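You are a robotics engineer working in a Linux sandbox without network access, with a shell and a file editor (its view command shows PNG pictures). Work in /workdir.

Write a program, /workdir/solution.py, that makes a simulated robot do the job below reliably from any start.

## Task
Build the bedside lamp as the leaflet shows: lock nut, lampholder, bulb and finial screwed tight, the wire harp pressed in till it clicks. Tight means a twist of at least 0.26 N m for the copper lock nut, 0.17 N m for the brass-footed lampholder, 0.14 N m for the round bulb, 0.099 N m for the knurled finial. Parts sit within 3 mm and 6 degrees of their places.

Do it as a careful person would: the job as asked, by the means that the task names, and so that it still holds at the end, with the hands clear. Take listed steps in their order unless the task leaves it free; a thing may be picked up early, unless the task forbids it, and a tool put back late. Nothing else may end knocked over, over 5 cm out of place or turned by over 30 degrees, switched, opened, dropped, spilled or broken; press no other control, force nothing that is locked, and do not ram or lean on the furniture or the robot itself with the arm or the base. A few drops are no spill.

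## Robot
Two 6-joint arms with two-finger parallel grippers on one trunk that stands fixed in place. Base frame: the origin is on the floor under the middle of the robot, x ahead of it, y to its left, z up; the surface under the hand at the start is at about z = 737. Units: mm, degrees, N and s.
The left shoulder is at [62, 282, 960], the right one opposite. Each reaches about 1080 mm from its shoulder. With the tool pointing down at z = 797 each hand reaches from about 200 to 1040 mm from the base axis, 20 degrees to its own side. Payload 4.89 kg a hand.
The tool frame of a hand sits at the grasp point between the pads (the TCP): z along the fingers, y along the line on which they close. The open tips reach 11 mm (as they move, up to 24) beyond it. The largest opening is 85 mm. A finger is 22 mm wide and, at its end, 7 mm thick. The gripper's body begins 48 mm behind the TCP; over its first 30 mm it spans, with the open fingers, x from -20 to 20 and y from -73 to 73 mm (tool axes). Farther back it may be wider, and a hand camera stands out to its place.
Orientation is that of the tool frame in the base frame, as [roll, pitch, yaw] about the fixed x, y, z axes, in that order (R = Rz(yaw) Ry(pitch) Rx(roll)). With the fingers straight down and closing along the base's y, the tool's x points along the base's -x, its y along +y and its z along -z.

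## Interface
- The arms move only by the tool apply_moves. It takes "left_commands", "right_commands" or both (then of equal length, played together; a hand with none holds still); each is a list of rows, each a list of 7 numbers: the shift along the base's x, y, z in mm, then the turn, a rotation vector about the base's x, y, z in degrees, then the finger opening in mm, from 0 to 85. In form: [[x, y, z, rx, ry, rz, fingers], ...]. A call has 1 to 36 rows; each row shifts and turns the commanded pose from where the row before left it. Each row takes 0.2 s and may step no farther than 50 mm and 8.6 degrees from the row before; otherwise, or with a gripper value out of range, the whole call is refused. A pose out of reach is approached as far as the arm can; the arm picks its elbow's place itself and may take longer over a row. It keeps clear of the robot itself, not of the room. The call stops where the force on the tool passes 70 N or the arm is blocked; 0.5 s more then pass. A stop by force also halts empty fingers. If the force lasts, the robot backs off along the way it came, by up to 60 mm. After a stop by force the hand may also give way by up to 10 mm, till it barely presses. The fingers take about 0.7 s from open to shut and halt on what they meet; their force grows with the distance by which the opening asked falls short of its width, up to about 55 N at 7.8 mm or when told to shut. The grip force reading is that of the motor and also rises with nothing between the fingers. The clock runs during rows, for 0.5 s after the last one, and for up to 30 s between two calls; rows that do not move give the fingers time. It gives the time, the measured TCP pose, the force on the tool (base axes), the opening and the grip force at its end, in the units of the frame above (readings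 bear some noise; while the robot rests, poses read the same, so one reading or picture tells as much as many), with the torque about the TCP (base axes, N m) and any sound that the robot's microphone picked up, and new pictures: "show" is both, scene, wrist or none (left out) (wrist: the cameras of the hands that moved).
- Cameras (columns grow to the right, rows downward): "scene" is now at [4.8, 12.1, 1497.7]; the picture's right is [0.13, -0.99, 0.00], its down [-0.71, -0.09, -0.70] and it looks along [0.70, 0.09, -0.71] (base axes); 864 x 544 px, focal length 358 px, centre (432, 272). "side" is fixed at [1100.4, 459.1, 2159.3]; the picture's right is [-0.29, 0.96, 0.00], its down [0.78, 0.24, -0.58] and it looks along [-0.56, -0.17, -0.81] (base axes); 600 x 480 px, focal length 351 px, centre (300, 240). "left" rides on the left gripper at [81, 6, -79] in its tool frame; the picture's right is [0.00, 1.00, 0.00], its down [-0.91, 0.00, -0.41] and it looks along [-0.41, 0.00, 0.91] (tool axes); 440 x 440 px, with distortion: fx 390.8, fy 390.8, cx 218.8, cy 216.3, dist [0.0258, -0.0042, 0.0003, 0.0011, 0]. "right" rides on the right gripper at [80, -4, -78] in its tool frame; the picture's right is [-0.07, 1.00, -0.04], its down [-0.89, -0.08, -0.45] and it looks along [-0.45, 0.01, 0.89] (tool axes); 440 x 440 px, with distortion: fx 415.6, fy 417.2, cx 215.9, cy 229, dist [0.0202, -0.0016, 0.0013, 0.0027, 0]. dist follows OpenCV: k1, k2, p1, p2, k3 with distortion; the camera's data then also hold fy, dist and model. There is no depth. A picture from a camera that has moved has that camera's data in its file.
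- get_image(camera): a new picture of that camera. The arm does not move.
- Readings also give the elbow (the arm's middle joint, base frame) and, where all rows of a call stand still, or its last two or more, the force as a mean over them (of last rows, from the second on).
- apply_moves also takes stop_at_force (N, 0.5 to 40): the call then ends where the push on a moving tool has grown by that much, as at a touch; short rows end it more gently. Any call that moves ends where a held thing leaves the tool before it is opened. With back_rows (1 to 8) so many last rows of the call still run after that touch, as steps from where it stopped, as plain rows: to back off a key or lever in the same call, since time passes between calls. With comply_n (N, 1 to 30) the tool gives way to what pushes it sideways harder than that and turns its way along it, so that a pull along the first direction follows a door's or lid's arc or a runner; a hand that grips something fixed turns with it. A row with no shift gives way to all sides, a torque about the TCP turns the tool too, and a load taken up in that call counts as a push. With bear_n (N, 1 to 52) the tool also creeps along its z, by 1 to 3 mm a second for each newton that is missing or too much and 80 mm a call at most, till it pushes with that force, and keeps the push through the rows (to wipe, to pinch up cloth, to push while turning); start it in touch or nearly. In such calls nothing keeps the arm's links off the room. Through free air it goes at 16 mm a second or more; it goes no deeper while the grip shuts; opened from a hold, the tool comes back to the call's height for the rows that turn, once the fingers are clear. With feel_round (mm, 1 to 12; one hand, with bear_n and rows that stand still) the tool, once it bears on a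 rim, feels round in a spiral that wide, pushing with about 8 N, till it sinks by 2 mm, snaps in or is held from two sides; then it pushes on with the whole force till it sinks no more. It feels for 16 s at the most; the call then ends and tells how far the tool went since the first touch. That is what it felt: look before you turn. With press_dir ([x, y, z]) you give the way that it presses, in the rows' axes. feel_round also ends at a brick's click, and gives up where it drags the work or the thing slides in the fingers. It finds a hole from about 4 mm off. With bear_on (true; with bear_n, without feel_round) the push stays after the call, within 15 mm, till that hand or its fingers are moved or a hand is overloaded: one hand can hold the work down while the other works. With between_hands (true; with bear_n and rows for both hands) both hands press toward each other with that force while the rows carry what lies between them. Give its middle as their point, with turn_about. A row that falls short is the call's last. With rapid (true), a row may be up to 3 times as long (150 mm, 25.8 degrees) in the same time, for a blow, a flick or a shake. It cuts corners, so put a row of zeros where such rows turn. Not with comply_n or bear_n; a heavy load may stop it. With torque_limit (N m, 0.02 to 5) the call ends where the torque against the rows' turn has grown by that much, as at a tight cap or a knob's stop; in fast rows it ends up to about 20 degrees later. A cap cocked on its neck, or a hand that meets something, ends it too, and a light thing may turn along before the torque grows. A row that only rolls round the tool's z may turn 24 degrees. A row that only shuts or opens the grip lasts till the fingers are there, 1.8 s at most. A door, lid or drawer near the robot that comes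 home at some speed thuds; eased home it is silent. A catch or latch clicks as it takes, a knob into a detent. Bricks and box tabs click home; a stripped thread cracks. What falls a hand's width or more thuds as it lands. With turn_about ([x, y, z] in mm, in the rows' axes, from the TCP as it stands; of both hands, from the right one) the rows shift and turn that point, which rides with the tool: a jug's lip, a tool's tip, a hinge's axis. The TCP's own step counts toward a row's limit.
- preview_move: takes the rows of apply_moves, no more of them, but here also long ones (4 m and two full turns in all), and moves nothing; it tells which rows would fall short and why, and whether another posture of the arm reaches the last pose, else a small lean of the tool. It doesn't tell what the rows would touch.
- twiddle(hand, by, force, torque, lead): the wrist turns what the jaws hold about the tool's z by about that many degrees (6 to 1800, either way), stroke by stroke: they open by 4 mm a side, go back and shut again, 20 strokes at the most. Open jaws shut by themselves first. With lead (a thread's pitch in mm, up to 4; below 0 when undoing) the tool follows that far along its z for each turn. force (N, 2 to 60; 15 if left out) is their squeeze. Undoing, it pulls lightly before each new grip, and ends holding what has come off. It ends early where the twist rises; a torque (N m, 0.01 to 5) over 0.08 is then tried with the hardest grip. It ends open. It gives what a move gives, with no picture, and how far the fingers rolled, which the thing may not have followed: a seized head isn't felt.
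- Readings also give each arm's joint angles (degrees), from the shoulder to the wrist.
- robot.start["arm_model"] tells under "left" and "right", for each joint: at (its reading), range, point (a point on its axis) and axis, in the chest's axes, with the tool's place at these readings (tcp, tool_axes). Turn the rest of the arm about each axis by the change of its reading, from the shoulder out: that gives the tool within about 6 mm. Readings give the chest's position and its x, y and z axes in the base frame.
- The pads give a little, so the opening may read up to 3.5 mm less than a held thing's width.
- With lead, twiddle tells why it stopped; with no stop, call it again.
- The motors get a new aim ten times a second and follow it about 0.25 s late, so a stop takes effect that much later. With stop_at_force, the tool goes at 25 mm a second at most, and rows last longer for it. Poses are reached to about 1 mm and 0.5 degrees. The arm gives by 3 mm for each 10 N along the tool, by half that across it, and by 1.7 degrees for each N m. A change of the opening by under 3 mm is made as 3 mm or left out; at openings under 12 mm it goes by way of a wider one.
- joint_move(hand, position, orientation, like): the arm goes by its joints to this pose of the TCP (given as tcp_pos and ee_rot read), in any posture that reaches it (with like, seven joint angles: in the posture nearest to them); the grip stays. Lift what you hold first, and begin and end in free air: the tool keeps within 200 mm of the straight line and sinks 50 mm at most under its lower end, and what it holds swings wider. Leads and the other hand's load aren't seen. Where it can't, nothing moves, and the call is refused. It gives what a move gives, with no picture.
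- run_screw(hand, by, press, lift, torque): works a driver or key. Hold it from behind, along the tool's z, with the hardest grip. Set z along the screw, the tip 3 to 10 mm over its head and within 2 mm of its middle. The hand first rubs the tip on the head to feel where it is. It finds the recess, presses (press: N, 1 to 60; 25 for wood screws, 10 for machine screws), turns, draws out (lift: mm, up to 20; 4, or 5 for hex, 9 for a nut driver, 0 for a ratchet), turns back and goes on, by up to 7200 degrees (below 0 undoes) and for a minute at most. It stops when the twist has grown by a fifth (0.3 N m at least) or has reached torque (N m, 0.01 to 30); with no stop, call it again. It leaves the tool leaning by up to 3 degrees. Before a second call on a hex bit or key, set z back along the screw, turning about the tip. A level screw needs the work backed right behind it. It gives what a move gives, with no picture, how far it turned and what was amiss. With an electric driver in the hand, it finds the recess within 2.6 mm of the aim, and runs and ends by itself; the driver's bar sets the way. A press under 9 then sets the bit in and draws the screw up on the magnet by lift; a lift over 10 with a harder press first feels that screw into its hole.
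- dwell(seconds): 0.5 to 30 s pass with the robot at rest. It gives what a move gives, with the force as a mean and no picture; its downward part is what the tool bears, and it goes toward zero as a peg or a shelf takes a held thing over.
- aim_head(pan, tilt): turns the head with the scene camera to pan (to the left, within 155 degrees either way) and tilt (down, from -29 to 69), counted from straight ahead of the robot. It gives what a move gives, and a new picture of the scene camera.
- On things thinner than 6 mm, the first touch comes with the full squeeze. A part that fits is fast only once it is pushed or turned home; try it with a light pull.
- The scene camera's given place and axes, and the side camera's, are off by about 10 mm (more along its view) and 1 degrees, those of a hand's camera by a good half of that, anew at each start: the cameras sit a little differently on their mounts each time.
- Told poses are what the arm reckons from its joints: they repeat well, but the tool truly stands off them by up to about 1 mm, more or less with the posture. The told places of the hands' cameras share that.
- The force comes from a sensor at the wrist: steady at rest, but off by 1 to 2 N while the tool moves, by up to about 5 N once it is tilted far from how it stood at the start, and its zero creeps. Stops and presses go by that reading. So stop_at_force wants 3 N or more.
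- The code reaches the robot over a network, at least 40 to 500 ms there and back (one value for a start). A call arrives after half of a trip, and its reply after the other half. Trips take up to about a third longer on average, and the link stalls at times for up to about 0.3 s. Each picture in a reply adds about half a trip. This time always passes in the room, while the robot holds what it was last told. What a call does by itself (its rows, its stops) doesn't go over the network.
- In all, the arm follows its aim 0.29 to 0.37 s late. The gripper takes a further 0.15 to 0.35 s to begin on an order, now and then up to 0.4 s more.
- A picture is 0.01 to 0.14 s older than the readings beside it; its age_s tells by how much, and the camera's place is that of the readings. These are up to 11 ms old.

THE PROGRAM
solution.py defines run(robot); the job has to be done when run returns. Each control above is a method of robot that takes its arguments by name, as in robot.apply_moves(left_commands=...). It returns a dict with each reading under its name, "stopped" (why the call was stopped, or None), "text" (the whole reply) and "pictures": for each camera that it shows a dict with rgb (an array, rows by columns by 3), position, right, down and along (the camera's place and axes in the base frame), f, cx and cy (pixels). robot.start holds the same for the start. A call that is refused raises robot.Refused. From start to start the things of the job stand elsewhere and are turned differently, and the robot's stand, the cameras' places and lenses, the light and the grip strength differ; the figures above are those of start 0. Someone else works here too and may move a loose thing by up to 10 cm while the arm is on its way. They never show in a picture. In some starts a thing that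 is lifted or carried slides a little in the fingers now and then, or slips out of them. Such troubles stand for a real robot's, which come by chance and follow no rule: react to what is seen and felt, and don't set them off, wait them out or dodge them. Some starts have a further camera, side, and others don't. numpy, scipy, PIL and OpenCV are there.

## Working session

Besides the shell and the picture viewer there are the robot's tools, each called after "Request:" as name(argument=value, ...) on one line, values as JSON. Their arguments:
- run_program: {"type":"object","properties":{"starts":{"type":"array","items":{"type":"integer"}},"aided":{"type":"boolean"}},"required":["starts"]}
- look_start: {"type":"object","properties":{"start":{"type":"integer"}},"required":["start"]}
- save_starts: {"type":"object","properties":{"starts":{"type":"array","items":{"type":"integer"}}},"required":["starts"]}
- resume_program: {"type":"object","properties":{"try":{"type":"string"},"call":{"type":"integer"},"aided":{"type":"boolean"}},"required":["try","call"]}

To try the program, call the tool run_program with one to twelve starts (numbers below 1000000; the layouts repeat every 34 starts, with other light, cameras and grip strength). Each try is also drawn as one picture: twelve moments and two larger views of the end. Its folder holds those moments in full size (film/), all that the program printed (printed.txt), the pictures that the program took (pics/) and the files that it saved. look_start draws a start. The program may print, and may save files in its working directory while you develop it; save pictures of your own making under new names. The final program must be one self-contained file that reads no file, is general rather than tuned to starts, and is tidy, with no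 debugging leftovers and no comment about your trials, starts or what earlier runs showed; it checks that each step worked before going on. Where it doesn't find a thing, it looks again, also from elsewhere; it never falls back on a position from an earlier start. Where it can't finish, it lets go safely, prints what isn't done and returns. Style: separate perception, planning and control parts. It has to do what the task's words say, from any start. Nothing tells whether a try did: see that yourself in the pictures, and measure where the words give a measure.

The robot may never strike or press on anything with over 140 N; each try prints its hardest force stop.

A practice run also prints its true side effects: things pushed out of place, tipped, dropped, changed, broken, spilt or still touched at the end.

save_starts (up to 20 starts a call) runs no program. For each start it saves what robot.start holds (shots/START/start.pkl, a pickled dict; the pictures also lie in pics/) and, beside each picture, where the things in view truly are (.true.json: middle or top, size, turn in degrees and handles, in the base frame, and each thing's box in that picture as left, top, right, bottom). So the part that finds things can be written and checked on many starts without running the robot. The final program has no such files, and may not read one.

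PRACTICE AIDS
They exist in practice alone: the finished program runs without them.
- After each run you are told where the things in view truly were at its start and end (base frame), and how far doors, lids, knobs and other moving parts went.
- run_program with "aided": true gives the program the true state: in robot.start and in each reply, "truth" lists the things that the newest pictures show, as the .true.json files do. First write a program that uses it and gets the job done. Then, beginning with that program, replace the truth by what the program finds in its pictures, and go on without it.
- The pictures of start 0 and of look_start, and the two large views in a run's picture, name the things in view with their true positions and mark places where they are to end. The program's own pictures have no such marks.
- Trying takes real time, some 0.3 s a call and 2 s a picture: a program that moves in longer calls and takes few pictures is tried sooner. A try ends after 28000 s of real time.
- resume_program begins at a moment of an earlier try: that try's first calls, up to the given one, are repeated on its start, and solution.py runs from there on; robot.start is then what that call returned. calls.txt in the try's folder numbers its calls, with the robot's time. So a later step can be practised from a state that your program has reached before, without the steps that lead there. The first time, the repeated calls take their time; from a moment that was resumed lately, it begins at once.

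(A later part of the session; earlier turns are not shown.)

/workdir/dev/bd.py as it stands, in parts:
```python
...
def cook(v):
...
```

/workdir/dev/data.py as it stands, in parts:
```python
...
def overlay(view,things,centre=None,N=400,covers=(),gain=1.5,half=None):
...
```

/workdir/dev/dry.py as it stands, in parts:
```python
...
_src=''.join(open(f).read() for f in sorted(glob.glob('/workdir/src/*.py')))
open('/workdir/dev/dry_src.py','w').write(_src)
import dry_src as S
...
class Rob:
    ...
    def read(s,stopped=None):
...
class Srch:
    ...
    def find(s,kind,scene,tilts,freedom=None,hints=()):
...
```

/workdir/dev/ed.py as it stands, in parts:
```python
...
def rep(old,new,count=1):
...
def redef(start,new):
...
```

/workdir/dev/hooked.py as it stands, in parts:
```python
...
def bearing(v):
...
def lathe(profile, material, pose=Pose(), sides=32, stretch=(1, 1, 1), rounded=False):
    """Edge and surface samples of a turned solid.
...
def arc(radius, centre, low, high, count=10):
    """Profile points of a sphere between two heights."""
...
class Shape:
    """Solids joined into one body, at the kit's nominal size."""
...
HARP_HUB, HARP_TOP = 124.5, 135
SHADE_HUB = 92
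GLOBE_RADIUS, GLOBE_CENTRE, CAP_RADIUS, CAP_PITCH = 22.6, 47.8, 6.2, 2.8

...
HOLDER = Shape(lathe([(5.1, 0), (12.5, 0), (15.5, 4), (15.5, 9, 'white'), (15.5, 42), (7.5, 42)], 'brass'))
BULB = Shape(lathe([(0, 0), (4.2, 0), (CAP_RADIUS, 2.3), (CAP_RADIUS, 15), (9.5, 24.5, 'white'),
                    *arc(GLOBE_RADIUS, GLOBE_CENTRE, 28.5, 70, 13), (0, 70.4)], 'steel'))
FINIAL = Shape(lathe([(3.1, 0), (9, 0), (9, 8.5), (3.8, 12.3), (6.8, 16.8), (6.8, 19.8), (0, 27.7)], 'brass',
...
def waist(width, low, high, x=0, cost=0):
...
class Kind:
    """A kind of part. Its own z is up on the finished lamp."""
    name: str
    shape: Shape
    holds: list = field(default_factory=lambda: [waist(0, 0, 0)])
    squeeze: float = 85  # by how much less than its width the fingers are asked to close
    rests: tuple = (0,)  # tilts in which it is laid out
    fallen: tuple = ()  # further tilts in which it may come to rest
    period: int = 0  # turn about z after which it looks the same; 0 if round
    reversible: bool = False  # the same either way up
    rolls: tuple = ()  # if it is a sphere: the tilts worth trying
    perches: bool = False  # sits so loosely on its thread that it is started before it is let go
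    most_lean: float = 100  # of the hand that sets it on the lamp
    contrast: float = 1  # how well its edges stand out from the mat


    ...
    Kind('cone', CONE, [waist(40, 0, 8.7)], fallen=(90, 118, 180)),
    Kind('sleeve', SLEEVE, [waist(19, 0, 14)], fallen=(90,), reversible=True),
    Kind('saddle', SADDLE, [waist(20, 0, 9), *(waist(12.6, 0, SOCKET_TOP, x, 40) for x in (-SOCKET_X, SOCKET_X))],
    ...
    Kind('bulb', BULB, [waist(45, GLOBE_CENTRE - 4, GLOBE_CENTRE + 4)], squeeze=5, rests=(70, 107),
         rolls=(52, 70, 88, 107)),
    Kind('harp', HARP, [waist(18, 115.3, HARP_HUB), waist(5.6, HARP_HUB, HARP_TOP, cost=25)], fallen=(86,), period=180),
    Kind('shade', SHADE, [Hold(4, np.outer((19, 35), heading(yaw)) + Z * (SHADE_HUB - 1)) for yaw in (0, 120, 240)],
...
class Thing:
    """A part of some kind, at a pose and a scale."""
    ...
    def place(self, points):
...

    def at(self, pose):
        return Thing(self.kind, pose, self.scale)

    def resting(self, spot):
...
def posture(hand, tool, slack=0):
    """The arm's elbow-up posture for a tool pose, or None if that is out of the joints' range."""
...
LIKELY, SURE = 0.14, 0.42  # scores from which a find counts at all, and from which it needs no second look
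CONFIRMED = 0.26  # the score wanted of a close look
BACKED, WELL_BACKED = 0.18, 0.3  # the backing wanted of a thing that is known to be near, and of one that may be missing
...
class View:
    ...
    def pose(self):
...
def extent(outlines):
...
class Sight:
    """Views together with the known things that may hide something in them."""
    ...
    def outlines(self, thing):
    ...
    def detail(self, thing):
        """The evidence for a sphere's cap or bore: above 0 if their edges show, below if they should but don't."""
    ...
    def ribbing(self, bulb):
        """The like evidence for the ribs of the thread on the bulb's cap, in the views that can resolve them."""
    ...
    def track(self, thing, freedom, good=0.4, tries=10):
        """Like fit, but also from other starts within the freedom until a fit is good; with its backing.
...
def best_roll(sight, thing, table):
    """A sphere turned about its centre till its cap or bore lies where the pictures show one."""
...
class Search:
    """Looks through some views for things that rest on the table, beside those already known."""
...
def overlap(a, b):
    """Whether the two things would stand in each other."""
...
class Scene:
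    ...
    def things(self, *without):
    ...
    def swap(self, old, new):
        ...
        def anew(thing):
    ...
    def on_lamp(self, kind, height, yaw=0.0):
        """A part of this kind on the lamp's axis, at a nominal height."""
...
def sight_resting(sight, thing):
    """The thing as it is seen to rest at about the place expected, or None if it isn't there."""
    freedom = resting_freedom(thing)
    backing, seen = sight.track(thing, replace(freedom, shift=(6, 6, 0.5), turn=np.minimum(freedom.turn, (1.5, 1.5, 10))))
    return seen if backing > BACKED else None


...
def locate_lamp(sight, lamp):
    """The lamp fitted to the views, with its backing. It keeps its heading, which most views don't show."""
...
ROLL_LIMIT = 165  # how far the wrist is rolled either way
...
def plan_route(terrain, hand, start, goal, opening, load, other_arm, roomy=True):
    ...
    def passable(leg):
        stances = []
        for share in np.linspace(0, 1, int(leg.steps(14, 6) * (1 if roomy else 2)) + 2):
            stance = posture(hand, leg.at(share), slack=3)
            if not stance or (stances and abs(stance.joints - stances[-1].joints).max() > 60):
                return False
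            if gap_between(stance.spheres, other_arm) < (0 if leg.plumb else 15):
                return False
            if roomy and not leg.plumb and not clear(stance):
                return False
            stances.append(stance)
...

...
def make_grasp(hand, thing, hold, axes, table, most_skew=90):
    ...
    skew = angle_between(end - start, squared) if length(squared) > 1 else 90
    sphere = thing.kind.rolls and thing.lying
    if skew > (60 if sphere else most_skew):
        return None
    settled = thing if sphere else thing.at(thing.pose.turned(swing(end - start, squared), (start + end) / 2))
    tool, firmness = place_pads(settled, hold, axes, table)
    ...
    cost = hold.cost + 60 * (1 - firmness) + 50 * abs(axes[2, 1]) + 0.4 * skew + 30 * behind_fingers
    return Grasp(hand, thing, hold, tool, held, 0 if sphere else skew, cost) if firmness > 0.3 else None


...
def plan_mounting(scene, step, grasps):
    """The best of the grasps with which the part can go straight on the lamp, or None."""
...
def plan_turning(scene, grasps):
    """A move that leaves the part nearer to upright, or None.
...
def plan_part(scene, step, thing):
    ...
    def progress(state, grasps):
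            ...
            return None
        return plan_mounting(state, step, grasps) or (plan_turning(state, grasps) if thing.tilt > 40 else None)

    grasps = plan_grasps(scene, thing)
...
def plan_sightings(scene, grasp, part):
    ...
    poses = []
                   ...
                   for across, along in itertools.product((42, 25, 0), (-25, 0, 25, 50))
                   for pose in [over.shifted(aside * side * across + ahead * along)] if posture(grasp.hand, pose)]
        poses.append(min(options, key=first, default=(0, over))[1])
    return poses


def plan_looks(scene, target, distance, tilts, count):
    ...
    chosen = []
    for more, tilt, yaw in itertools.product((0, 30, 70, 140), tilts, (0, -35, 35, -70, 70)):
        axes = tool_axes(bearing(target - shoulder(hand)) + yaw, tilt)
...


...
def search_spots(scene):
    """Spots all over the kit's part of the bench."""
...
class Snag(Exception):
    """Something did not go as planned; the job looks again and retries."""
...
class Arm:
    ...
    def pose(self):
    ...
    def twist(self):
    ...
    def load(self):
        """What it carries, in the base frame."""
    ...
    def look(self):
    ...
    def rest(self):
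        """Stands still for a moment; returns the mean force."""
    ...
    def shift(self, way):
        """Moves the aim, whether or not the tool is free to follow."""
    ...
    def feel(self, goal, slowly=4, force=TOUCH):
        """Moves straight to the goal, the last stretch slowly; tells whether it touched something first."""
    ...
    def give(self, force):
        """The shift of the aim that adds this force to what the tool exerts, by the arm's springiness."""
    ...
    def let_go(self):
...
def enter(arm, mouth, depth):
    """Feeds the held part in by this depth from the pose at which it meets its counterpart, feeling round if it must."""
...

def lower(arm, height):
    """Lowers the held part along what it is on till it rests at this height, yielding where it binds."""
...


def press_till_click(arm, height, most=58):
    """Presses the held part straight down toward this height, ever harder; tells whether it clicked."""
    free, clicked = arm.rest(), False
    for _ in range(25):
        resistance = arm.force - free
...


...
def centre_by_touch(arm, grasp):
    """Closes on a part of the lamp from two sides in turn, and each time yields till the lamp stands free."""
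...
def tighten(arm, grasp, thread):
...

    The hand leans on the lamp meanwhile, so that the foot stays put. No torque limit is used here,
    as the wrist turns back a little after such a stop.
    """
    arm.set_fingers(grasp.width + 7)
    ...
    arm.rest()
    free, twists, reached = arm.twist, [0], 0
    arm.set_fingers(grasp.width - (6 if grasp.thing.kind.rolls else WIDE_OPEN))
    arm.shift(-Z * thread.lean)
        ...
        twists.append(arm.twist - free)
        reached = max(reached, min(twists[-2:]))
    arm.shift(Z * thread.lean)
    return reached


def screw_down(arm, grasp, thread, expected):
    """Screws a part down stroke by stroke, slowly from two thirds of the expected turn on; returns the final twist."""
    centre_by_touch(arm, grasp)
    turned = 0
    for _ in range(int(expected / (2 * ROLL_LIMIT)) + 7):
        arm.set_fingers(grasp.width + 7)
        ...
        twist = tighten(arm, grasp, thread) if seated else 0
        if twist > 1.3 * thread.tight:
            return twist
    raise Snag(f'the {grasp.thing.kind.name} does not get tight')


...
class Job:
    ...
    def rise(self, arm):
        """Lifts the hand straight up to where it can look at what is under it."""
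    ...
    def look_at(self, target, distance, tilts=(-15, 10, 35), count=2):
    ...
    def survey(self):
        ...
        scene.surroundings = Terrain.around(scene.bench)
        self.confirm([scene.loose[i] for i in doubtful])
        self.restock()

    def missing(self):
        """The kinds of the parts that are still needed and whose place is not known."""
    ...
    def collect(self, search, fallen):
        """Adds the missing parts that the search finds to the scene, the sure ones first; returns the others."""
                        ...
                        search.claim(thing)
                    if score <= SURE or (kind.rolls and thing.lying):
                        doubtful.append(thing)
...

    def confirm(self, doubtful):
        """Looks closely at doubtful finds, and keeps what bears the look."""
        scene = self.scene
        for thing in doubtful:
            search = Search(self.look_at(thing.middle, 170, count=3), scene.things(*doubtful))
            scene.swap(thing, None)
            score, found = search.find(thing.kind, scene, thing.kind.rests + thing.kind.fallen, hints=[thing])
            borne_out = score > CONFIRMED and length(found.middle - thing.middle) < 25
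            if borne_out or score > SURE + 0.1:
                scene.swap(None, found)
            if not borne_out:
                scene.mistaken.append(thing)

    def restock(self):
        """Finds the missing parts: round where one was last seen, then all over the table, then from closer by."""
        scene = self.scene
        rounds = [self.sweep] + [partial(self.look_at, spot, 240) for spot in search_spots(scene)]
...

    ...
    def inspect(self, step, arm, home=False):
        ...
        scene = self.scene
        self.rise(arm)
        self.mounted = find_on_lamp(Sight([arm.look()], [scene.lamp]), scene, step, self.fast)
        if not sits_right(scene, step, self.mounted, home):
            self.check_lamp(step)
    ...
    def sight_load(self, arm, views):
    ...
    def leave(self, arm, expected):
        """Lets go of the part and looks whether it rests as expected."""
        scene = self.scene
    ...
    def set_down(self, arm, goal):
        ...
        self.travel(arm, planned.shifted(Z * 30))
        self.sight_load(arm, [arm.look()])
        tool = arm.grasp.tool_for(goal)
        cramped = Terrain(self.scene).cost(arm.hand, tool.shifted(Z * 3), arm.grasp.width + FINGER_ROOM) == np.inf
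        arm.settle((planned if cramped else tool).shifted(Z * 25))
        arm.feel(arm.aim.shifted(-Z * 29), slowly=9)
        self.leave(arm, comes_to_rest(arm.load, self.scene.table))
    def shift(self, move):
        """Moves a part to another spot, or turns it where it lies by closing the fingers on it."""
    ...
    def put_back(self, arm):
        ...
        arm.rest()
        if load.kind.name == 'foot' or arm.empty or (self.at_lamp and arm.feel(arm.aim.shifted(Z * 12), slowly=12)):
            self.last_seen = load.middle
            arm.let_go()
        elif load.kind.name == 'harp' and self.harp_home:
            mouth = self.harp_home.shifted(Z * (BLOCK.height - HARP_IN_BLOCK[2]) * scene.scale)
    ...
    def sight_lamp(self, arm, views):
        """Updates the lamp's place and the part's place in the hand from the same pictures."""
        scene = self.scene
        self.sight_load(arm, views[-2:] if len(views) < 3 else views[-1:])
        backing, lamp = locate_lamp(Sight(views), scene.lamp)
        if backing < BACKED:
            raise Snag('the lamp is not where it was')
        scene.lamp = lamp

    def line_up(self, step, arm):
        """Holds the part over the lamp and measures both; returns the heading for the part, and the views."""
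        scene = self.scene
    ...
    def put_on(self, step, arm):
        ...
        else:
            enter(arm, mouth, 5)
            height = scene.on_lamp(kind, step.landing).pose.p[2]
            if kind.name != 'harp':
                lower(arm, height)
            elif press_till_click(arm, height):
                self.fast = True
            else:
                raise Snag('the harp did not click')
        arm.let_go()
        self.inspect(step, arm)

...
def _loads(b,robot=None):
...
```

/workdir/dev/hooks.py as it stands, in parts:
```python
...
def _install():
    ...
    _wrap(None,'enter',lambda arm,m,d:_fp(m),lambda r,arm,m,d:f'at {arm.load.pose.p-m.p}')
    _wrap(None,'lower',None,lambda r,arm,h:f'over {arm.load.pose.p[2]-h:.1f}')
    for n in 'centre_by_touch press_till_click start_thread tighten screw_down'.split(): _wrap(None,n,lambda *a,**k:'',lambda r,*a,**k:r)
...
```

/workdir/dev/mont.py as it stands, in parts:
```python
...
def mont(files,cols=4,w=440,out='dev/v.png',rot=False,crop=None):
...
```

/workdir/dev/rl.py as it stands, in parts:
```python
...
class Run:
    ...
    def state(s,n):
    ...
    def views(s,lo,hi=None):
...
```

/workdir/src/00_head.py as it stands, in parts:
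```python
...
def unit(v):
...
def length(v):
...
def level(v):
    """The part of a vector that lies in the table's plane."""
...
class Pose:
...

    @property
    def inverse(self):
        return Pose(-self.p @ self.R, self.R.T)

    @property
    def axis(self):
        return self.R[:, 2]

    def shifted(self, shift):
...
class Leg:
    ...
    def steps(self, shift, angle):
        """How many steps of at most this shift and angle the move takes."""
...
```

```bash
cd /workdir && cat > /tmp/e1.py <<'EOF'
import sys; sys.path.insert(0,'/workdir/dev')
from ed import *
# 1 bulb
rep("22.6, 47.8, 6.2, 2.8","22.6, 47.8, 6.5, 2.8")
rep("""BULB = Shape(lathe([(0, 0), (4.2, 0), (CAP_RADIUS, 2.3), (CAP_RADIUS, 15), (9.5, 24.5, 'white'),
                    *arc(GLOBE_RADIUS, GLOBE_CENTRE, 28.5, 70, 13), (0, 70.4)], 'steel'))""",
"""BULB = Shape(lathe([(0, 0), (3, 0), (CAP_RADIUS, 3.2), (CAP_RADIUS, 16.5), (8.9, 21), (8.9, 26.2, 'white'),
                    *arc(GLOBE_RADIUS, GLOBE_CENTRE, 30, 70, 13), (0, 70.4)], 'steel'))""")
# 2 spheres
rep("""    def at(self, pose):
        return Thing(self.kind, pose, self.scale)
""","""    @property
    def rolled(self):
        \"\"\"Whether it is a sphere with its cap or bore to the side, so that little shows how it is turned.\"\"\"
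        return bool(self.kind.rolls) and self.lying

    def at(self, pose):
        return Thing(self.kind, pose, self.scale)
""")
rep("""    sphere = thing.kind.rolls and thing.lying
    if skew > (60 if sphere else most_skew):
        return None
    settled = thing if sphere else""","""    if skew > (60 if thing.rolled else most_skew):
        return None
    settled = thing if thing.rolled else""")
rep("0 if sphere else skew","0 if thing.rolled else skew")
rep("if score <= SURE or (kind.rolls and thing.lying):","if score <= SURE or thing.rolled:")
rep("tilts, (0, -35, 35, -70, 70)):","tilts, (0, -35, 35, -70, 70, -110, 110, -145, 145)):")
rep("""        self.rise(arm)
        scene.swap(None, sight_resting(Sight([arm.look()], scene.things()), expected))""",
"""        self.rise(arm)
        if not expected.rolled:
            scene.swap(None, sight_resting(Sight([arm.look()], scene.things()), expected))""")
rep('''"""Lets go of the part and looks whether it rests as expected."""''','''"""Lets go of the part and looks whether it rests as expected; one that may roll is searched for anew."""''')
rep('''    backing, seen = sight.track(thing, replace(freedom, shift=(6, 6, 0.5), turn=np.minimum(freedom.turn, (1.5, 1.5, 10))))
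    return seen if backing > BACKED else None''','''    turns = np.minimum(freedom.turn, (1.5, 1.5, 10))
    backing, seen = sight.track(thing, replace(freedom, shift=(6, 6, 0.5), turn=turns))
    rolled_on = thing.rolled and length(seen.handle - thing.handle) > 3
    return seen if backing > BACKED and not rolled_on else None''')
# 5 confirm / restock
redef("    def confirm(",'''
    def confirm(self, doubtful):
        """Looks closely at doubtful finds, and keeps what bears the look; returns the near misses with their scores."""
        scene, near_misses = self.scene, []
        for thing in doubtful:
            search = Search(self.look_at(thing.middle, 170, count=5 if thing.rolled else 3), scene.things(*doubtful))
            scene.swap(thing, None)
            score, found = search.find(thing.kind, scene, thing.kind.rests + thing.kind.fallen, hints=[thing])
            same = score > LIKELY and length(found.middle - thing.middle) < 25
            if score > (CONFIRMED if same else SURE + 0.1):
                scene.swap(None, found)
            if not same or score <= CONFIRMED:
                scene.mistaken.append(thing)
                near_misses += [(score, found)] if same else []
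        return near_misses
''')
redef("    def restock(",'''
    def restock(self, doubtful=()):
        """Finds the missing parts: round where one was last seen, then all over the table, then from closer by.

        A faint find counts only if nothing better turns up anywhere.
        """
        scene = self.scene
        near_misses = self.confirm(doubtful)
        rounds = [self.sweep] + [partial(self.look_at, spot, 240) for spot in search_spots(scene)]
        if self.last_seen is not None:
            rounds.insert(0, partial(self.look_at, np.r_[self.last_seen[:2], scene.table], 330, count=3))
        for take_views in rounds:
            if self.missing():
                search = Search(take_views(), scene.things())
                for _ in range(3):
                    doubtful = self.collect(search, fallen=True)
                    near_misses += self.confirm(doubtful)
                    if not doubtful:
                        break
        for _, thing in sorted(near_misses, key=first, reverse=True):
            if thing.kind in self.missing() and not any(overlap(thing, other) for other in scene.loose):
                scene.swap(None, thing)
        self.last_seen, scene.mistaken = None, []
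        if self.missing():
            raise Snag(f'the {self.missing()[0].name} is not to be seen')
''')
rep("""        self.confirm([scene.loose[i] for i in doubtful])
        self.restock()
""","""        self.restock([scene.loose[i] for i in doubtful])
""")
rep("[waist(19, 0, 14)], fallen=(90,), reversible=True),","[waist(19, 0, 14)], fallen=(90,), reversible=True, contrast=0.65),")
# 3 lower
redef("def lower(",'''
def lower(arm, height, free):
    """Lowers the held part along what it is on to this height, yielding where it binds; tells whether it came to rest.

    `free` is the force that was read while the part touched nothing.
    """
    stalls = 0
    while stalls < 7:
        before = arm.pose.p[2]
        if not arm.feel(arm.aim.shifted(Z * (height - 2.5 - arm.load.pose.p[2])), slowly=7):
            return False
        stalls += arm.pose.p[2] > before - 3
        if arm.load.pose.p[2] < height + 2 + min(stalls, 2):
            break
        arm.shift(-Z)
        binding = level(arm.force - free)
        arm.shift(Z + arm.give(binding) + 0.4 * unit(binding))
    return True
''')
rep('''def press_till_click(arm, height, most=58):''','''def press_till_click(arm, height, free, most=58):''')
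rep("""    free, clicked = arm.rest(), False
""","""    clicked = False
""")
rep("""            self.sight_load(arm, [arm.look()])
            enter(arm, mouth, 6)
            lower(arm, self.harp_home.p[2])
""","""            self.sight_load(arm, [arm.look()])
            free = arm.rest()
            enter(arm, mouth, 6)
            lower(arm, self.harp_home.p[2], free)
""")
rep("""        else:
            enter(arm, mouth, 5)
            height = scene.on_lamp(kind, step.landing).pose.p[2]
            if kind.name != 'harp':
                lower(arm, height)
            elif press_till_click(arm, height):
                self.fast = True
            else:
                raise Snag('the harp did not click')
""","""        else:
            free, height = arm.rest(), scene.on_lamp(kind, step.landing).pose.p[2]
            enter(arm, mouth, 5)
            if kind.name == 'harp':
                self.fast = press_till_click(arm, height, free)
                if not self.fast:
                    raise Snag('the harp did not click')
            elif not lower(arm, height, free) and step.thread and not arm.feel(arm.aim.shifted(-Z * 4)):
                raise Snag(f'the {kind.name} has not met its thread')
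""")
# 4 harp
rep("""        self.sight_load(arm, views[-2:] if len(views) < 3 else views[-1:])
        backing, lamp = locate_lamp(Sight(views), scene.lamp)
        if backing < BACKED:
            raise Snag('the lamp is not where it was')
        scene.lamp = lamp
""","""        self.sight_load(arm, views[-2:] if len(views) < 3 else views[-1:])
        sight = Sight(views)
        if extent(sight.outlines(scene.lamp)) > 150:
            backing, lamp = locate_lamp(sight, scene.lamp)
            if backing < BACKED:
                raise Snag('the lamp is not where it was')
            scene.lamp = lamp
""")
rep('''"""Updates the lamp's place and the part's place in the hand from the same pictures."""''','''"""Updates the part's place in the hand and, if the same pictures show enough of it, the lamp's place."""''')
rep("""                   for pose in [over.shifted(aside * side * across + ahead * along)] if posture(grasp.hand, pose)]""",
"""                   for pose in [over.shifted(aside * side * across + ahead * along)]
                   if posture(grasp.hand, pose) and posture(grasp.hand, pose.shifted(Z * 15))]""")
rep("""            stance = posture(hand, leg.at(share), slack=3)
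""","""            stance = posture(hand, leg.at(share), slack=3 + 12 * (1 - share) * (leg.start is start))
""")
rep("""        if load.kind.name == 'foot' or arm.empty or (self.at_lamp and arm.feel(arm.aim.shifted(Z * 12), slowly=12)):
            self.last_seen = load.middle
            arm.let_go()
        elif load.kind.name == 'harp' and self.harp_home:""","""        on_lamp = self.at_lamp and load.pose.p[2] < scene.on_lamp(load.kind, self.steps[0].entry + 2).pose.p[2]
        if load.kind.name == 'foot' or arm.empty or (on_lamp and arm.feel(arm.aim.shifted(Z * 12), slowly=12)):
            self.last_seen = load.middle
            arm.let_go()
        elif load.kind.name == 'harp' and not arm.grasp.thing.lying:""")
rep("""    perches: bool = False ""","""    stands: bool = True  # whether it can be stood up on the table
    perches: bool = False """)
rep("rolls=(52, 70, 88, 107)),","rolls=(52, 70, 88, 107), stands=False),")
rep("waist(5.6, HARP_HUB, HARP_TOP, cost=25)], fallen=(86,), period=180),","waist(5.6, HARP_HUB, HARP_TOP, cost=25)], fallen=(86,), period=180,\n         stands=False),")
rep("""        return plan_mounting(state, step, grasps) or (plan_turning(state, grasps) if thing.tilt > 40 else None)
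""","""        turnable = thing.kind.stands and thing.tilt > 40
        return plan_mounting(state, step, grasps) or (plan_turning(state, grasps) if turnable else None)
""")
# 6 nut
rep("""    free, twists, reached = arm.twist, [0], 0
""","""    free, height, twists, reached = arm.twist, arm.pose.p[2], [0], 0
""")
rep("""        reached = max(reached, min(twists[-2:]))
""","""        reached = max(reached, min(twists[-2:]))
        if arm.pose.p[2] < height - 2.3:
            break
""")
rep("""    The hand leans on the lamp meanwhile, so that the foot stays put. No torque limit is used here,
    as the wrist turns back a little after such a stop.
""","""    The hand leans on the lamp meanwhile, so that the foot stays put, and leaves off if the pads slide down.
    No torque limit is used here, as the wrist turns back a little after such a stop.
""")
rep('''    """Screws a part down stroke by stroke, slowly from two thirds of the expected turn on; returns the final twist."""
    centre_by_touch(arm, grasp)
    turned = 0
    for _ in range(int(expected / (2 * ROLL_LIMIT)) + 7):''','''    """Screws a part down stroke by stroke, slowly from two thirds of the expected turn on; returns the twist reached.

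    If the pads slip before that is well over what is asked, a smaller margin will do after each new grip.
    """
    centre_by_touch(arm, grasp)
    turned, reached, margin = 0, 0, 1.3
    for _ in range(int(expected / (2 * ROLL_LIMIT)) + 12):''')
rep("""        if twist > 1.3 * thread.tight:
            return twist
""","""        reached = max(reached, twist)
        if reached > margin * thread.tight and twist > 0.06:
            return reached
        margin = max(margin - 0.1 * (twist > 0.06), 1.03)
""")
EOF
python3 /tmp/e1.py; sed -i "s/_wrap(None,'lower',None,lambda r,arm,h:f'over/_wrap(None,'lower',None,lambda r,arm,h,f:f'{r} over/" dev/hooks.py; grep -n "press_till_click\|lower" dev/dry.py; grep -n "class Leg" -A32 src/00_head.py; python3 dev/build.py plain | grep -v "unused local"
```

```text
120:S.start_thread=lambda arm,m,t:arm.feel(arm.grasp.tool_for(m));S.press_till_click=lambda arm,h:arm.feel(arm.aim.shifted(-Z*8)) or True;S.screw_down=screw
115:class Leg:
116-    """A straight move of the tool that turns about the vertical by `spin` on the way."""
117-
118-    def __init__(self, start, end, spin=None):
119-        self.start, self.end = start, end
120-        self.spin = wrap(tool_yaw(end) - tool_yaw(start)) if spin is None else spin
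121-        self.lean = turn_vector(turn(-Z * self.spin) @ end.R @ start.R.T)
122-
123-    def at(self, share):
124-        R = turn(Z * self.spin * share) @ turn(self.lean * share) @ self.start.R
125-        return Pose(self.start.p + share * (self.end.p - self.start.p), R)
126-
127-    def steps(self, shift, angle):
128-        """How many steps of at most this shift and angle the move takes."""
129-        return max(length(self.end.p - self.start.p) / shift, length(self.lean + Z * self.spin) / angle)
130-
131-    @cached_property
132-    def plumb(self):
133-        """Whether it only goes up or down."""
134-        return length((self.end.p - self.start.p)[:2]) < 4 and length(self.lean + Z * self.spin) < 2.5
unused: {'Step'}
long lines: [521, 1099, 1212, 1815, 1866, 2054, 2224, 2680]
```

```bash
cd /workdir && cat dev/rl.py | head -50; for r in 47 48 52; do echo $r; grep -B4 "SNAG in.*lamp is not" runs/025_start$r/log.txt | grep -E "locate_lamp" | cut -c1-100; ls runs/025_start$r | grep state | tail -8 | tr '\n' ' '; done
```

```text
"""load a hooked run: R=Run('017_start40'); R.views(lo,hi), R.state(n)"""
import sys,glob,os,json,time,re
sys.path.insert(0,'/workdir/dev')
from mont import mont
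_src=''.join(open(f).read() for f in sorted(glob.glob('/workdir/src/*.py')))+open('/workdir/dev/hooks.py').read()
open(f'/tmp/hk{os.getpid()}.py','w').write(_src);os.replace(f'/tmp/hk{os.getpid()}.py','/workdir/dev/hooked.py')
from hooked import *
import hooked as H
cv2.setNumThreads(1)
np.set_printoptions(suppress=True,precision=2,linewidth=170)
class Run:
    def __init__(s,name):
        s.dir=glob.glob(f'/workdir/runs/{name}')[0];s.name=s.dir.split('/')[-1];s.looks=H._loads(open(s.dir+'/looks.pk','rb').read())
        s.pics=sorted((f for f in glob.glob(s.dir+'/pics/*.png') if '/000_' not in f),key=lambda f:int(f.split('/')[-1].split('_')[0]))
        s.states={int(re.search(r'state(\d+)',f).group(1)):f for f in glob.glob(s.dir+'/state*.pk')}
        s.cams={h:Camera() for h in SIDES}
    def state(s,n):
        job=H._loads(open(s.states[max([k for k in s.states if k<=n] or [min(s.states)])],'rb').read());s.cams={h:a.camera for h,a in job.arms.items()};return job
    def views(s,lo,hi=None):
        V=[]
        for l,f in zip(s.looks,s.pics):
            if lo<=l['n']<=(hi or lo):
                p=json.load(open(f[:-3]+'json'));p['rgb']=cv2.imread(f)[...,::-1]
                v=View(p,s.cams[l['hand']],l['tool'],l['opening'],l['held'] and l['held'].at(l['tool']@l['held'].pose));v.l=l;v.file=f;V.append(v);H._D.truth=l['truth']
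        return V
def overlay(view,things,centre=None,N=400,covers=(),gain=1.5,half=None):
    th=things[0] if things else None;px,d=view.project((th.middle if centre is None else np.array(centre,float))[None]);half=(half or th.reach*1.15)*view.focal[0]/d[0];z=N/2/half
    M=np.array([[-z,0,N/2+z*px[0,0]],[0,-z,N/2+z*px[0,1]]])
    im=cv2.warpAffine(view.rgb,M,(N,N),flags=cv2.INTER_CUBIC);im=np.clip(255*(im/255.)**(1/gain),0,255).astype('u1')
    for t,c in zip(things,itertools.cycle([(255,0,255),(0,255,0),(0,128,255)])):
        for p in Outline(t,view,covers).pixels@M[:,:2].T+M[:,2]:
            u,v=int(round(p[0])),int(round(p[1]))
            if 0<u<N-1 and 0<v<N-1: im[v-1:v+1,u-1:u+1]=c
    return im
def truth(view,name): return [t for t in view.l['truth'] if H._NAMES.get(t['name'])==name]
47
521 1068 < locate_lamp 0.00 moved[0 0 0] foot mid[667.1 159.9 869.8] tilt0.0 dir26 ERR[0.1 -1.1 40.8
673 1347 < locate_lamp 0.00 moved[0 0 0] foot mid[667.3 160.1 869.6] tilt0.0 dir26 ERR[0.3 -0.9 40.6
state0209_saddle.pk state0226_nut.pk state0322_lampholder.pk state0425_bulb.pk state0502_harp.pk state0552_harp.pk state0608_harp.pk state0693_end.pk 48
659 1292 < locate_lamp 0.00 moved[0 0 0] foot mid[743.5 253.6 880.6] tilt0.0 dir42 ERR[0.5 0.6 43.6]
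state0257_nut.pk state0371_lampholder.pk state0394_lampholder.pk state0506_bulb.pk state0509_bulb.pk state0551_bulb.pk state0640_harp.pk state0682_end.pk 52
587 1317 < locate_lamp 0.00 moved[0 0 0] foot mid[708.5 125.9 861.8] tilt0.0 dir27 ERR[0.5 -0.1 40.8
631 1418 < locate_lamp 0.00 moved[0 0 0] foot mid[708.6 125.9 861.7] tilt0.0 dir27 ERR[0.6 -0.1 40.7
704 1562 < locate_lamp 0.00 moved[0 0 0] foot mid[708.6 126 861.7] tilt0.0 dir27 ERR[0.6 0 40.7] Tti
739 1646 < locate_lamp 0.00 moved[0 0 0] foot mid[708.6 125.9 861.6] tilt0.0 dir27 ERR[0.6 -0.1 40.6
state0568_harp.pk state0615_harp.pk state0686_harp.pk state0722_harp.pk state0758_harp.pk state0791_shade.pk state0813_finial.pk state0996_end.pk 
```

```bash
cd /workdir && for r in 45 47 48 49 50 51 52; do echo $r; grep "> take .* harp tool" runs/025_start$r/log.txt | cut -c1-150; done; cat > /tmp/h1.py <<'EOF'
from rl import *
ims=[]
for name,st,lo,hi in (('025_start47',502,515,521),('025_start48',640,653,659),('025_start52',568,581,587),('025_start52',758,770,780)):
    R=Run(name);job=R.state(st);V=[v for v in R.views(lo,hi) if v.l['held']]
    print(name,[v.l['n'] for v in V],[round(extent(Sight([v]).outlines(job.scene.lamp))) for v in V], job.scene.lamp.pose.p, job.scene.block.pose.p)
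    ims+=[cv2.resize(v.rgb,(300,300)) for v in V[:2]]
mont(ims,4)
EOF
dev/py /tmp/h1.py
```

```text
45
385 898 > take left harp tool [897.6 -97.8 875.7] ax[19.9 -35.3 -40.5] yaw119.4 lean46 cost1 held[88 -0 100.8]
616 1399 > take right harp tool [897.7 -101.8 881.8] ax[25.7 -26.4 -43.9] yaw134.3 lean41 cost4 held[84.5 -0 110]
47
509 1039 > take right harp tool [875.3 -115 872.9] ax[26.9 25.2 -43.9] yaw-136.8 lean41 cost5 held[77.2 0 101.4]
559 1135 > take right harp tool [875.1 -114.7 874.7] ax[24.1 22.4 -46.9] yaw-137.1 lean36 cost6 held[69.5 0 107.7]
660 1311 > take left harp tool [903 185.4 769.2] ax[7.5 -12.8 -55.3] yaw-59.8 lean72 cost61 held[123.6 0 58.8]
48
647 1260 > take right harp tool [907.2 -36.2 880.3] ax[30.6 35.6 -32.9] yaw-130.7 lean56 cost7 held[103.1 0 85.3]
49
666 1321 > take right harp tool [883.4 -48.4 873.8] ax[25.2 26.9 -43.9] yaw-133.1 lean41 cost6 held[83.2 0 107.8]
50
535 1009 > take right harp tool [881.6 25 880.7] ax[24.1 27.9 -43.9] yaw-130.8 lean41 cost4 held[79.7 0 105.2]
51
1093 1738 > take right harp tool [902.6 -61.9 869.9] ax[23.8 -22.7 -46.9] yaw136.4 lean36 cost9 held[70.8 -0 110.2]
52
195 487 > take left harp tool [905.8 -25.5 859.8] ax[20.3 -30.7 -43.9] yaw123.5 lean41 cost1 held[73 -0 99.6]
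575 1286 > take right harp tool [905.6 -39.4 865] ax[24.5 27.5 -43.9] yaw-131.7 lean41 cost5 held[77.7 0 101.9]
621 1389 > take right harp tool [905.1 -38.7 864.5] ax[24.6 27.4 -43.9] yaw-132.0 lean41 cost5 held[77.5 0 102]
692 1530 > take right harp tool [905.7 -39.5 865] ax[24.5 27.5 -43.9] yaw-131.6 lean41 cost5 held[77.3 0 102.1]
728 1617 > take right harp tool [906.2 -38.7 864.4] ax[24.3 27.7 -43.9] yaw-131.3 lean41 cost5 held[77.4 0 101.9]
764 1702 > take right harp tool [906.9 -38.2 865.5] ax[21.7 24.7 -46.9] yaw-131.3 lean36 cost7 held[69.5 0 108.6]
025_start47 [519, 521] [0, 0] [667.25 159.87 740.61] [ 877.79 -137.31  742.05]
025_start48 [657, 659] [0, 0] [743.75 253.93 741.48] [914.24 -57.09 742.63]
025_start52 [585, 587] [0, 0] [708.35 125.74 731.44] [910.05 -61.51 732.96]
025_start52 [773, 775, 778] [124, 111, 1147] [708.62 126.07 732.5 ] [910.05 -61.51 732.96]
```

View /workdir/dev/v.png

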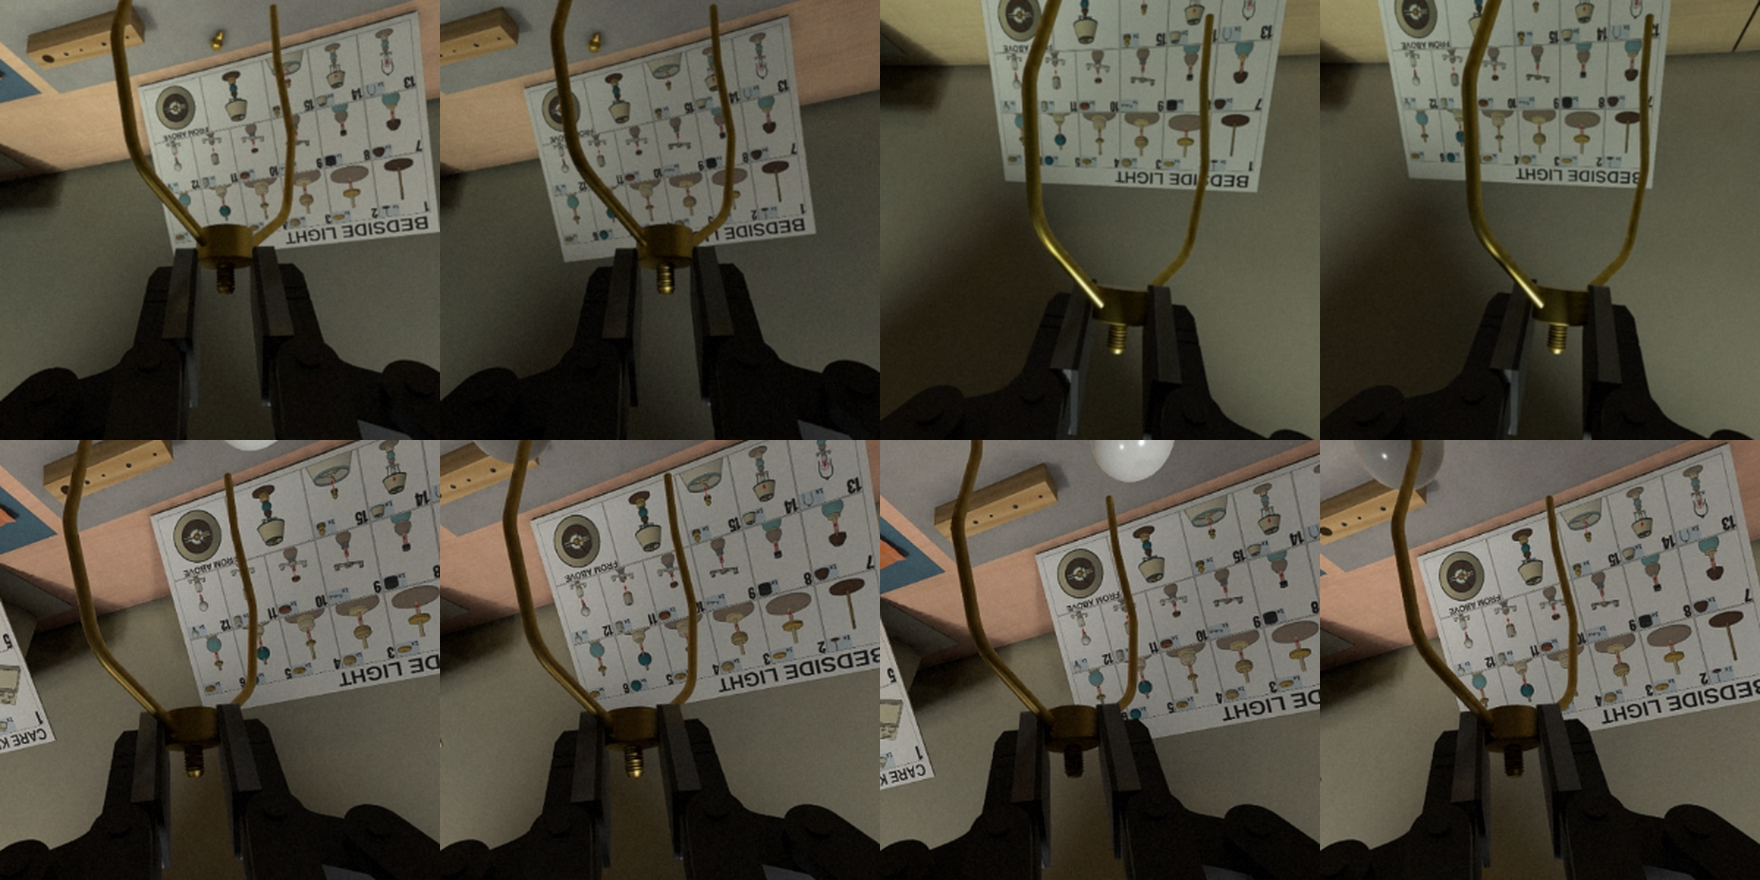

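```bash
cd /workdir && nproc; sed -i 's/S.press_till_click=lambda arm,h:/S.press_till_click=lambda arm,h,f:/' dev/dry.py; (timeout 550 dev/py dev/bd3.py close > /tmp/bd3c.txt 2>&1 &) ; timeout 560 dev/py dev/dry.py n 1 2 3 4 5 6 2>&1 | tail -30 | cut -c1-200; tail -30 /tmp/bd3c.txt | cut -c1-160
```

```text
2
1 FAIL 786s/55 |cup L40[har] R10 R40 {uteError: 'NoneType' object has no attribute 'outlines'} R40 {uteError: 'NoneType' object has no attribute 'outlines'} R40 {uteError: 'NoneType' object has no att
2 FAIL 720s/43 |cup R40 {uteError: 'NoneType' object has no attribute 'outlines'} R40 {uteError: 'NoneType' object has no attribute 'outlines'} R40 {uteError: 'NoneType' object has no attribute 'outli
3 FAIL 712s/38 |cup L0[foo] L45 {uteError: 'NoneType' object has no attribute 'outlines'} L45 {uteError: 'NoneType' object has no attribute 'outlines'} L45 {uteError: 'NoneType' object has no attribut
4 FAIL 714s/33 |cup R40 {uteError: 'NoneType' object has no attribute 'outlines'} R40 {uteError: 'NoneType' object has no attribute 'outlines'} R40 {uteError: 'NoneType' object has no attribute 'outli
5 FAIL 686s/37 |cup L40 {uteError: 'NoneType' object has no attribute 'outlines'} L40 {uteError: 'NoneType' object has no attribute 'outlines'} L40 {uteError: 'NoneType' object has no attribute 'outli
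6 FAIL 672s/33 |cup L40 {uteError: 'NoneType' object has no attribute 'outlines'} L40 {uteError: 'NoneType' object has no attribute 'outlines'} L40 {uteError: 'NoneType' object has no attribute 'outli
020/43 close off 5 d1.10 r0.02 false [ 0.4  -0.06] max [0.4 0. ] 5s
; 023/44 close off 2 d0.89 r0.00 false [ 0.28 -0.02] max [0.28 0.  ] 5s
; 023/46 close off 2 d1.67 r0.33 false [0.44 0.  ] max [0.44 0.  ] 6s
; 023/53 close off 0 d1.27 r0.11 false [ 0.33 -0.02] max [0.33 0.03] 6s
; 025/45 close off 2 d1.81 r0.54 false [ 0.23 -0.04] max [0.23 0.  ] 5s
; 025/47 close off 2 d1.91 r0.59 false [ 0.32 -0.13] max [ 0.32 -0.01] 6s
; 025/48 close off 72 d0.36 r-0.10 false [ 0.27 -0.11] max [ 0.27 -0.  ] 7s
; 025/49 close off 3 d1.91 r1.15 false [ 0.5  -0.22] max [0.5  0.03] 5s
; 025/50 close off 1 d0.95 r0.32 false [ 0.21 -0.08] max [ 0.21 -0.02] 5s
; 025/52 close off 2 d1.46 r0.98 false [ 0.3  -0.11] max [0.3  0.01] 4s
; 025/54 close off 0 d2.46 r0.52 false [ 0.61 -0.08] max [0.61 0.  ] 5s
```

```bash
cd /workdir && cat dev/bd3.py | cut -c1-220; grep -n "Sight" dev/dry.py | cut -c1-220; grep -E "find bulb|confirm.*bulb" runs/025_start48/log.txt | cut -c1-160
```

```text
from bd2 import *
def rolled(b,yaw,tilt): return b.at(b.pose.turned(swing(b.pose.axis, turn(Z * yaw) @ turn(Y * tilt) @ Z), b.handle))
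def one(a):
    tag,V,O,b,table=a;V=[cook(v) for v in V];s=Sight(V,O);t=time.time();r=best_roll(s,b,table);t=time.time()-t;out=f"{tag.replace('_start','/')} off {angle_between(r.pose.axis,b.pose.axis):.0f} d{s.detail(r):.2f} r{s.rib
    if 'close' in tag:
        G=[rolled(b,y,t) for t in (52,70,88,107) for y in range(0,360,5)];G=[g for g in G if angle_between(g.pose.axis,b.pose.axis)>30 and g.pose.p[2]>table-3];e=np.array([(s.detail(g),s.ribbing(g)) for g in G])
        out+=f' false {e[e.sum(1).argmax()]} max {e.max(0)} {t:.0f}s\n'
    return out
def file(f): return ' | '.join(one(a) for a in H._loads(open(f,'rb').read()) if sys.argv[1] in a[0])
if __name__=='__main__':
    import multiprocessing as mp
    with mp.Pool(2) as p: print('; '.join(filter(None,p.map(file,sorted(glob.glob('/workdir/dev/bd/*.pk')),1))))
117:S.Sight=lambda *a:None;S.Search=Srch;Arm.look=lambda s:1;Job.survey=survey
38 52 < find bulb 0.39 bulb mid[748.6 -70.6 768.8] tilt52.0 dir-170 ERR[-0.4 0.4 0.8] Ttilt49 Tyaw11.0 (8.4s)
38 52 < find bulb 0.39 bulb mid[748.6 -70.6 768.8] tilt52.0 dir-170 ERR[-0.4 0.4 0.8] Ttilt49 Tyaw11.0 (8.9s)
38 52 > confirm ['cup', 'bulb']
51 109 < find bulb 0.60 bulb mid[747.8 -70.6 767.8] tilt47.0 dir-170 ERR[-1.2 0.4 -0.2] Ttilt49 Tyaw11.0 (2.6s)
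557 1105 < find bulb 0.48 bulb mid[663.9 130.6 759.8] tilt70.0 dir-179 ERR[-0.1 0.6 0.8] Ttilt70 Tyaw-37.0 (2.0s)
557 1105 > confirm ['bulb']
563 1116 < find bulb 0.60 bulb mid[664 130.3 760.4] tilt70.0 dir-179 ERR[0 0.3 1.4] Ttilt70 Tyaw-37.0 (2.3s)
```

```bash
cd /workdir && sed -i 's/S.Sight=lambda \*a:None;/S.Sight=lambda *a:type("S",(),dict(outlines=lambda s,t:0))();S.extent=lambda o:999;/' dev/dry.py; cat dev/bd.py | cut -c1-200; cat > /tmp/b48.py <<'EOF'
from bd2 import *
f=[f for f in glob.glob('/workdir/dev/bd/*.pk') if '48' in f][0]
for tag,V,O,b,table in H._loads(open(f,'rb').read()):
    print(tag,len(V),b.middle,b.tilt,bearing(b.pose.axis))
    if 'close' in tag:
        V=[cook(v) for v in V];s=Sight(V,O);r=best_roll(s,b,table);print(r.tilt,bearing(r.pose.axis),s.detail(b),s.ribbing(b))
        mont([overlay(v,[b,r],N=360) for v in V],3)
EOF
dev/py /tmp/b48.py
```

```text
"""bulb dataset: builds dev/bd.pk = list of (tag, views(raw), others, bulb(true roll), table)"""
from sv import *
def true_roll(b,c):
    d=unit(level(b.handle-np.array(c['centre'],float)));ax=turn(Z*bearing(d))@turn(Y*c['tilt'])@Z
    return b.at(b.pose.turned(swing(b.pose.axis,ax),b.handle))
def raw(v): 
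    w=copy.copy(v);w.__dict__={k:x for k,x in v.__dict__.items() if k not in('slopes','tones','glitter','l','ribs')};return w
def cook(v):
    w=copy.copy(v);w.slopes=w._slopes();return w
def sets(run):
    out=[]
    if os.path.exists(f'/workdir/runs/{run}/looks.pk') and glob.glob(f'/workdir/runs/{run}/state00*'):
        R=Run(run);job=R.state(0);sc=job.scene;n0=min(R.states)
        V=R.views(1,n0);b=[t for t in sc.loose if t.kind.name=='bulb']
        if not b: return []
        b=b[0];T=[t for v in V for t in truth(v,'bulb')];tb=true_roll(b,T[0]);O=sc.things(b)
        out.append((run+' survey',[raw(v) for v in V[:18] if v.frames(tb)],O,tb,sc.table))
        C=[v for v in V[18:] if length(v.pose.p-tb.middle)<260 and length(v.project(tb.middle[None])[0][0]-[220,200])<70][:3]
        if C: out.append((run+' close',[raw(v) for v in C],O,tb,sc.table))
    elif os.path.exists(f'/workdir/dev/sv/{run}.pk'):
        sc,cams,V=saved(run);b=[t for t in sc.loose if t.kind.name=='bulb'];T=[t for t in H._D.truth if t['name']=='round bulb']
        if b and T: tb=true_roll(b[0],T[0]);out.append((run+' survey',[raw(v) for v in V if v.frames(tb)],sc.things(b[0]),tb,sc.table))
    return out
def data():
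    for f in sorted(glob.glob('/workdir/dev/bd/*.pk')):
        for tag,V,O,b,table in H._loads(open(f,'rb').read()): yield tag,[cook(v) for v in V],O,b,table
if __name__=='__main__':
    os.makedirs('/workdir/dev/bd',exist_ok=True)
    for run in ALL+[f'025_start{i}' for i in (45,47,48,49,50,51,52,54)]:
        try: s=sets(run)
        except Exception as e: print(run,repr(e));continue
        if s: open(f'/workdir/dev/bd/{run}.pk','wb').write(H._dumps(s))
        print([(t.replace('_start','/'),len(V),round(b.tilt)) for t,V,O,b,_ in s],end=' ')
025_start48 survey 11 [748.17 -71.1  768.09] 48.999999999964714 -173.24489057474918
025_start48 close 3 [748.17 -71.1  768.09] 48.999999999964714 -173.24489057474918
51.99999999990625 86.83127505523107 -0.09300637357105691 0.0
```

View /workdir/dev/v.png

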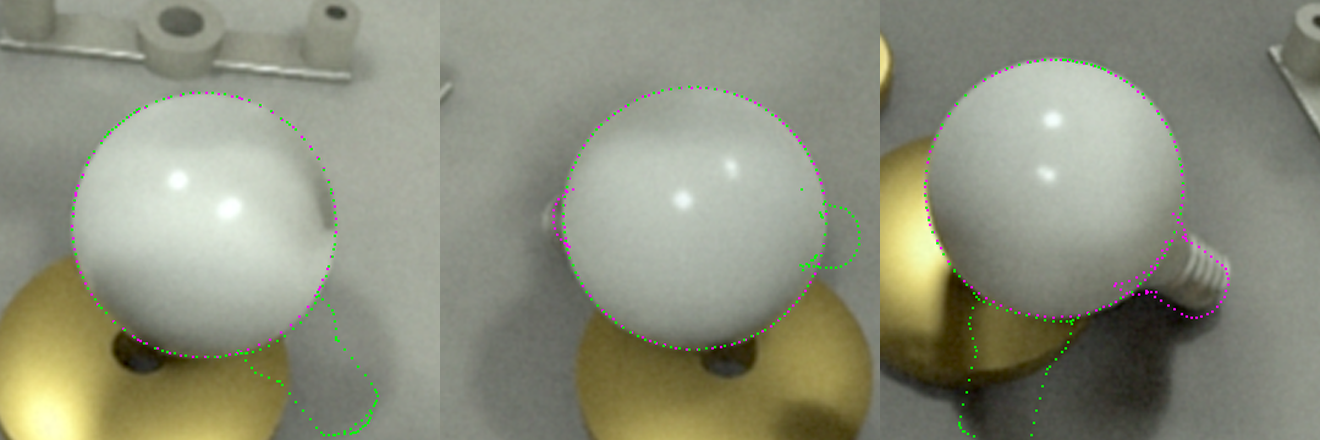

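```bash
cd /workdir && sed -n 510,575p src/20_perception.py
```

```text
        return merit.max(), thing.at(thing.pose.shifted(shift))


def resting_freedom(thing):
    """The ways in which a thing that rests on the table can be placed."""
    tilt = (20 if thing.kind.rolls else 1.5) if thing.lying else 0
    return Freedom((6, 6, 4 if tilt > 5 else 0.5), (tilt, tilt, 15 if thing.lying or thing.kind.period else 0),
                   pivot=thing.handle if thing.kind.rolls else None)


def roll_evidence(sight, thing):
    return sight.detail(thing) + (sight.ribbing(thing) if thing.kind.name == 'bulb' else 0)


def best_roll(sight, thing, table):
    """A sphere turned about its centre till its cap or bore lies where the pictures show one."""
    views = sorted(sight.of(thing), key=lambda pair: -Outline(thing, *pair).weights.sum())[:6]
    sight = Sight([view for view, _ in views], sight.others)

    def merit(guess):
        return roll_evidence(sight, guess) + 0.1 * (abs(guess.tilt - thing.kind.rests[0]) < 3)

    def rolled(yaw, tilt):
        return thing.at(thing.pose.turned(swing(thing.pose.axis, turn(Z * yaw) @ turn(Y * tilt) @ Z), thing.handle))

    guesses = [rolled(yaw, tilt) for tilt in thing.kind.rolls
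               for yaw in np.arange(0, 360, 5 / max(np.sin(np.radians(tilt)), 0.01))]
    best = sorted([guess for guess in guesses if guess.pose.p[2] > table - 3] or [thing], key=merit)[-2:]
    return max((rolled(bearing(guess.pose.axis) + yaw, guess.tilt + tilt)
                for guess in best for yaw in (0, -2, 2) for tilt in (0, -5, 5)), key=merit)


class Search:
    """Looks through some views for things that rest on the table, beside those already known."""

    def __init__(self, views, known):
        self.sight = Sight(views)
        self.scanners = [Scanner(view) for view in views if view.pose.axis[2] < -0.7]
        for thing in known:
            self.claim(thing)

    def claim(self, thing):
        self.sight.others.append(thing)
        for scanner in self.scanners:
            scanner.blank(thing)

    def find(self, kind, scene, tilts, freedom=None, hints=()):
        """The likeliest thing of this kind in the views, with its score; (0, None) if there is none."""
        guesses = [guess for scanner in self.scanners for guess in scanner.guesses(kind, scene, tilts)]
        taken = {*self.sight.others, *scene.loose, *(thing for thing in scene.mistaken if thing.kind is kind)}

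        def free(thing):
            return not any(overlap(thing, other) for other in taken)

        guesses = [guess for guess in guesses if free(guess[1])]
        score, found = 0, None
        for rank, starts in enumerate([hints, *itertools.islice(gather(guesses, 20 if freedom else 7), 9)]):
            if rank > 3 and score > SURE:
                break
            for start in starts:
                thing = self.sight.fit(start, freedom or resting_freedom(start), (9, 5, 2.5, 1.5)[not freedom:])
                score, found = max((score, found), (self.sight.score(thing), thing), key=first)
        if found and kind.rolls and any(tilts):
            found = best_roll(self.sight, found, scene.table)
        return score, found
```

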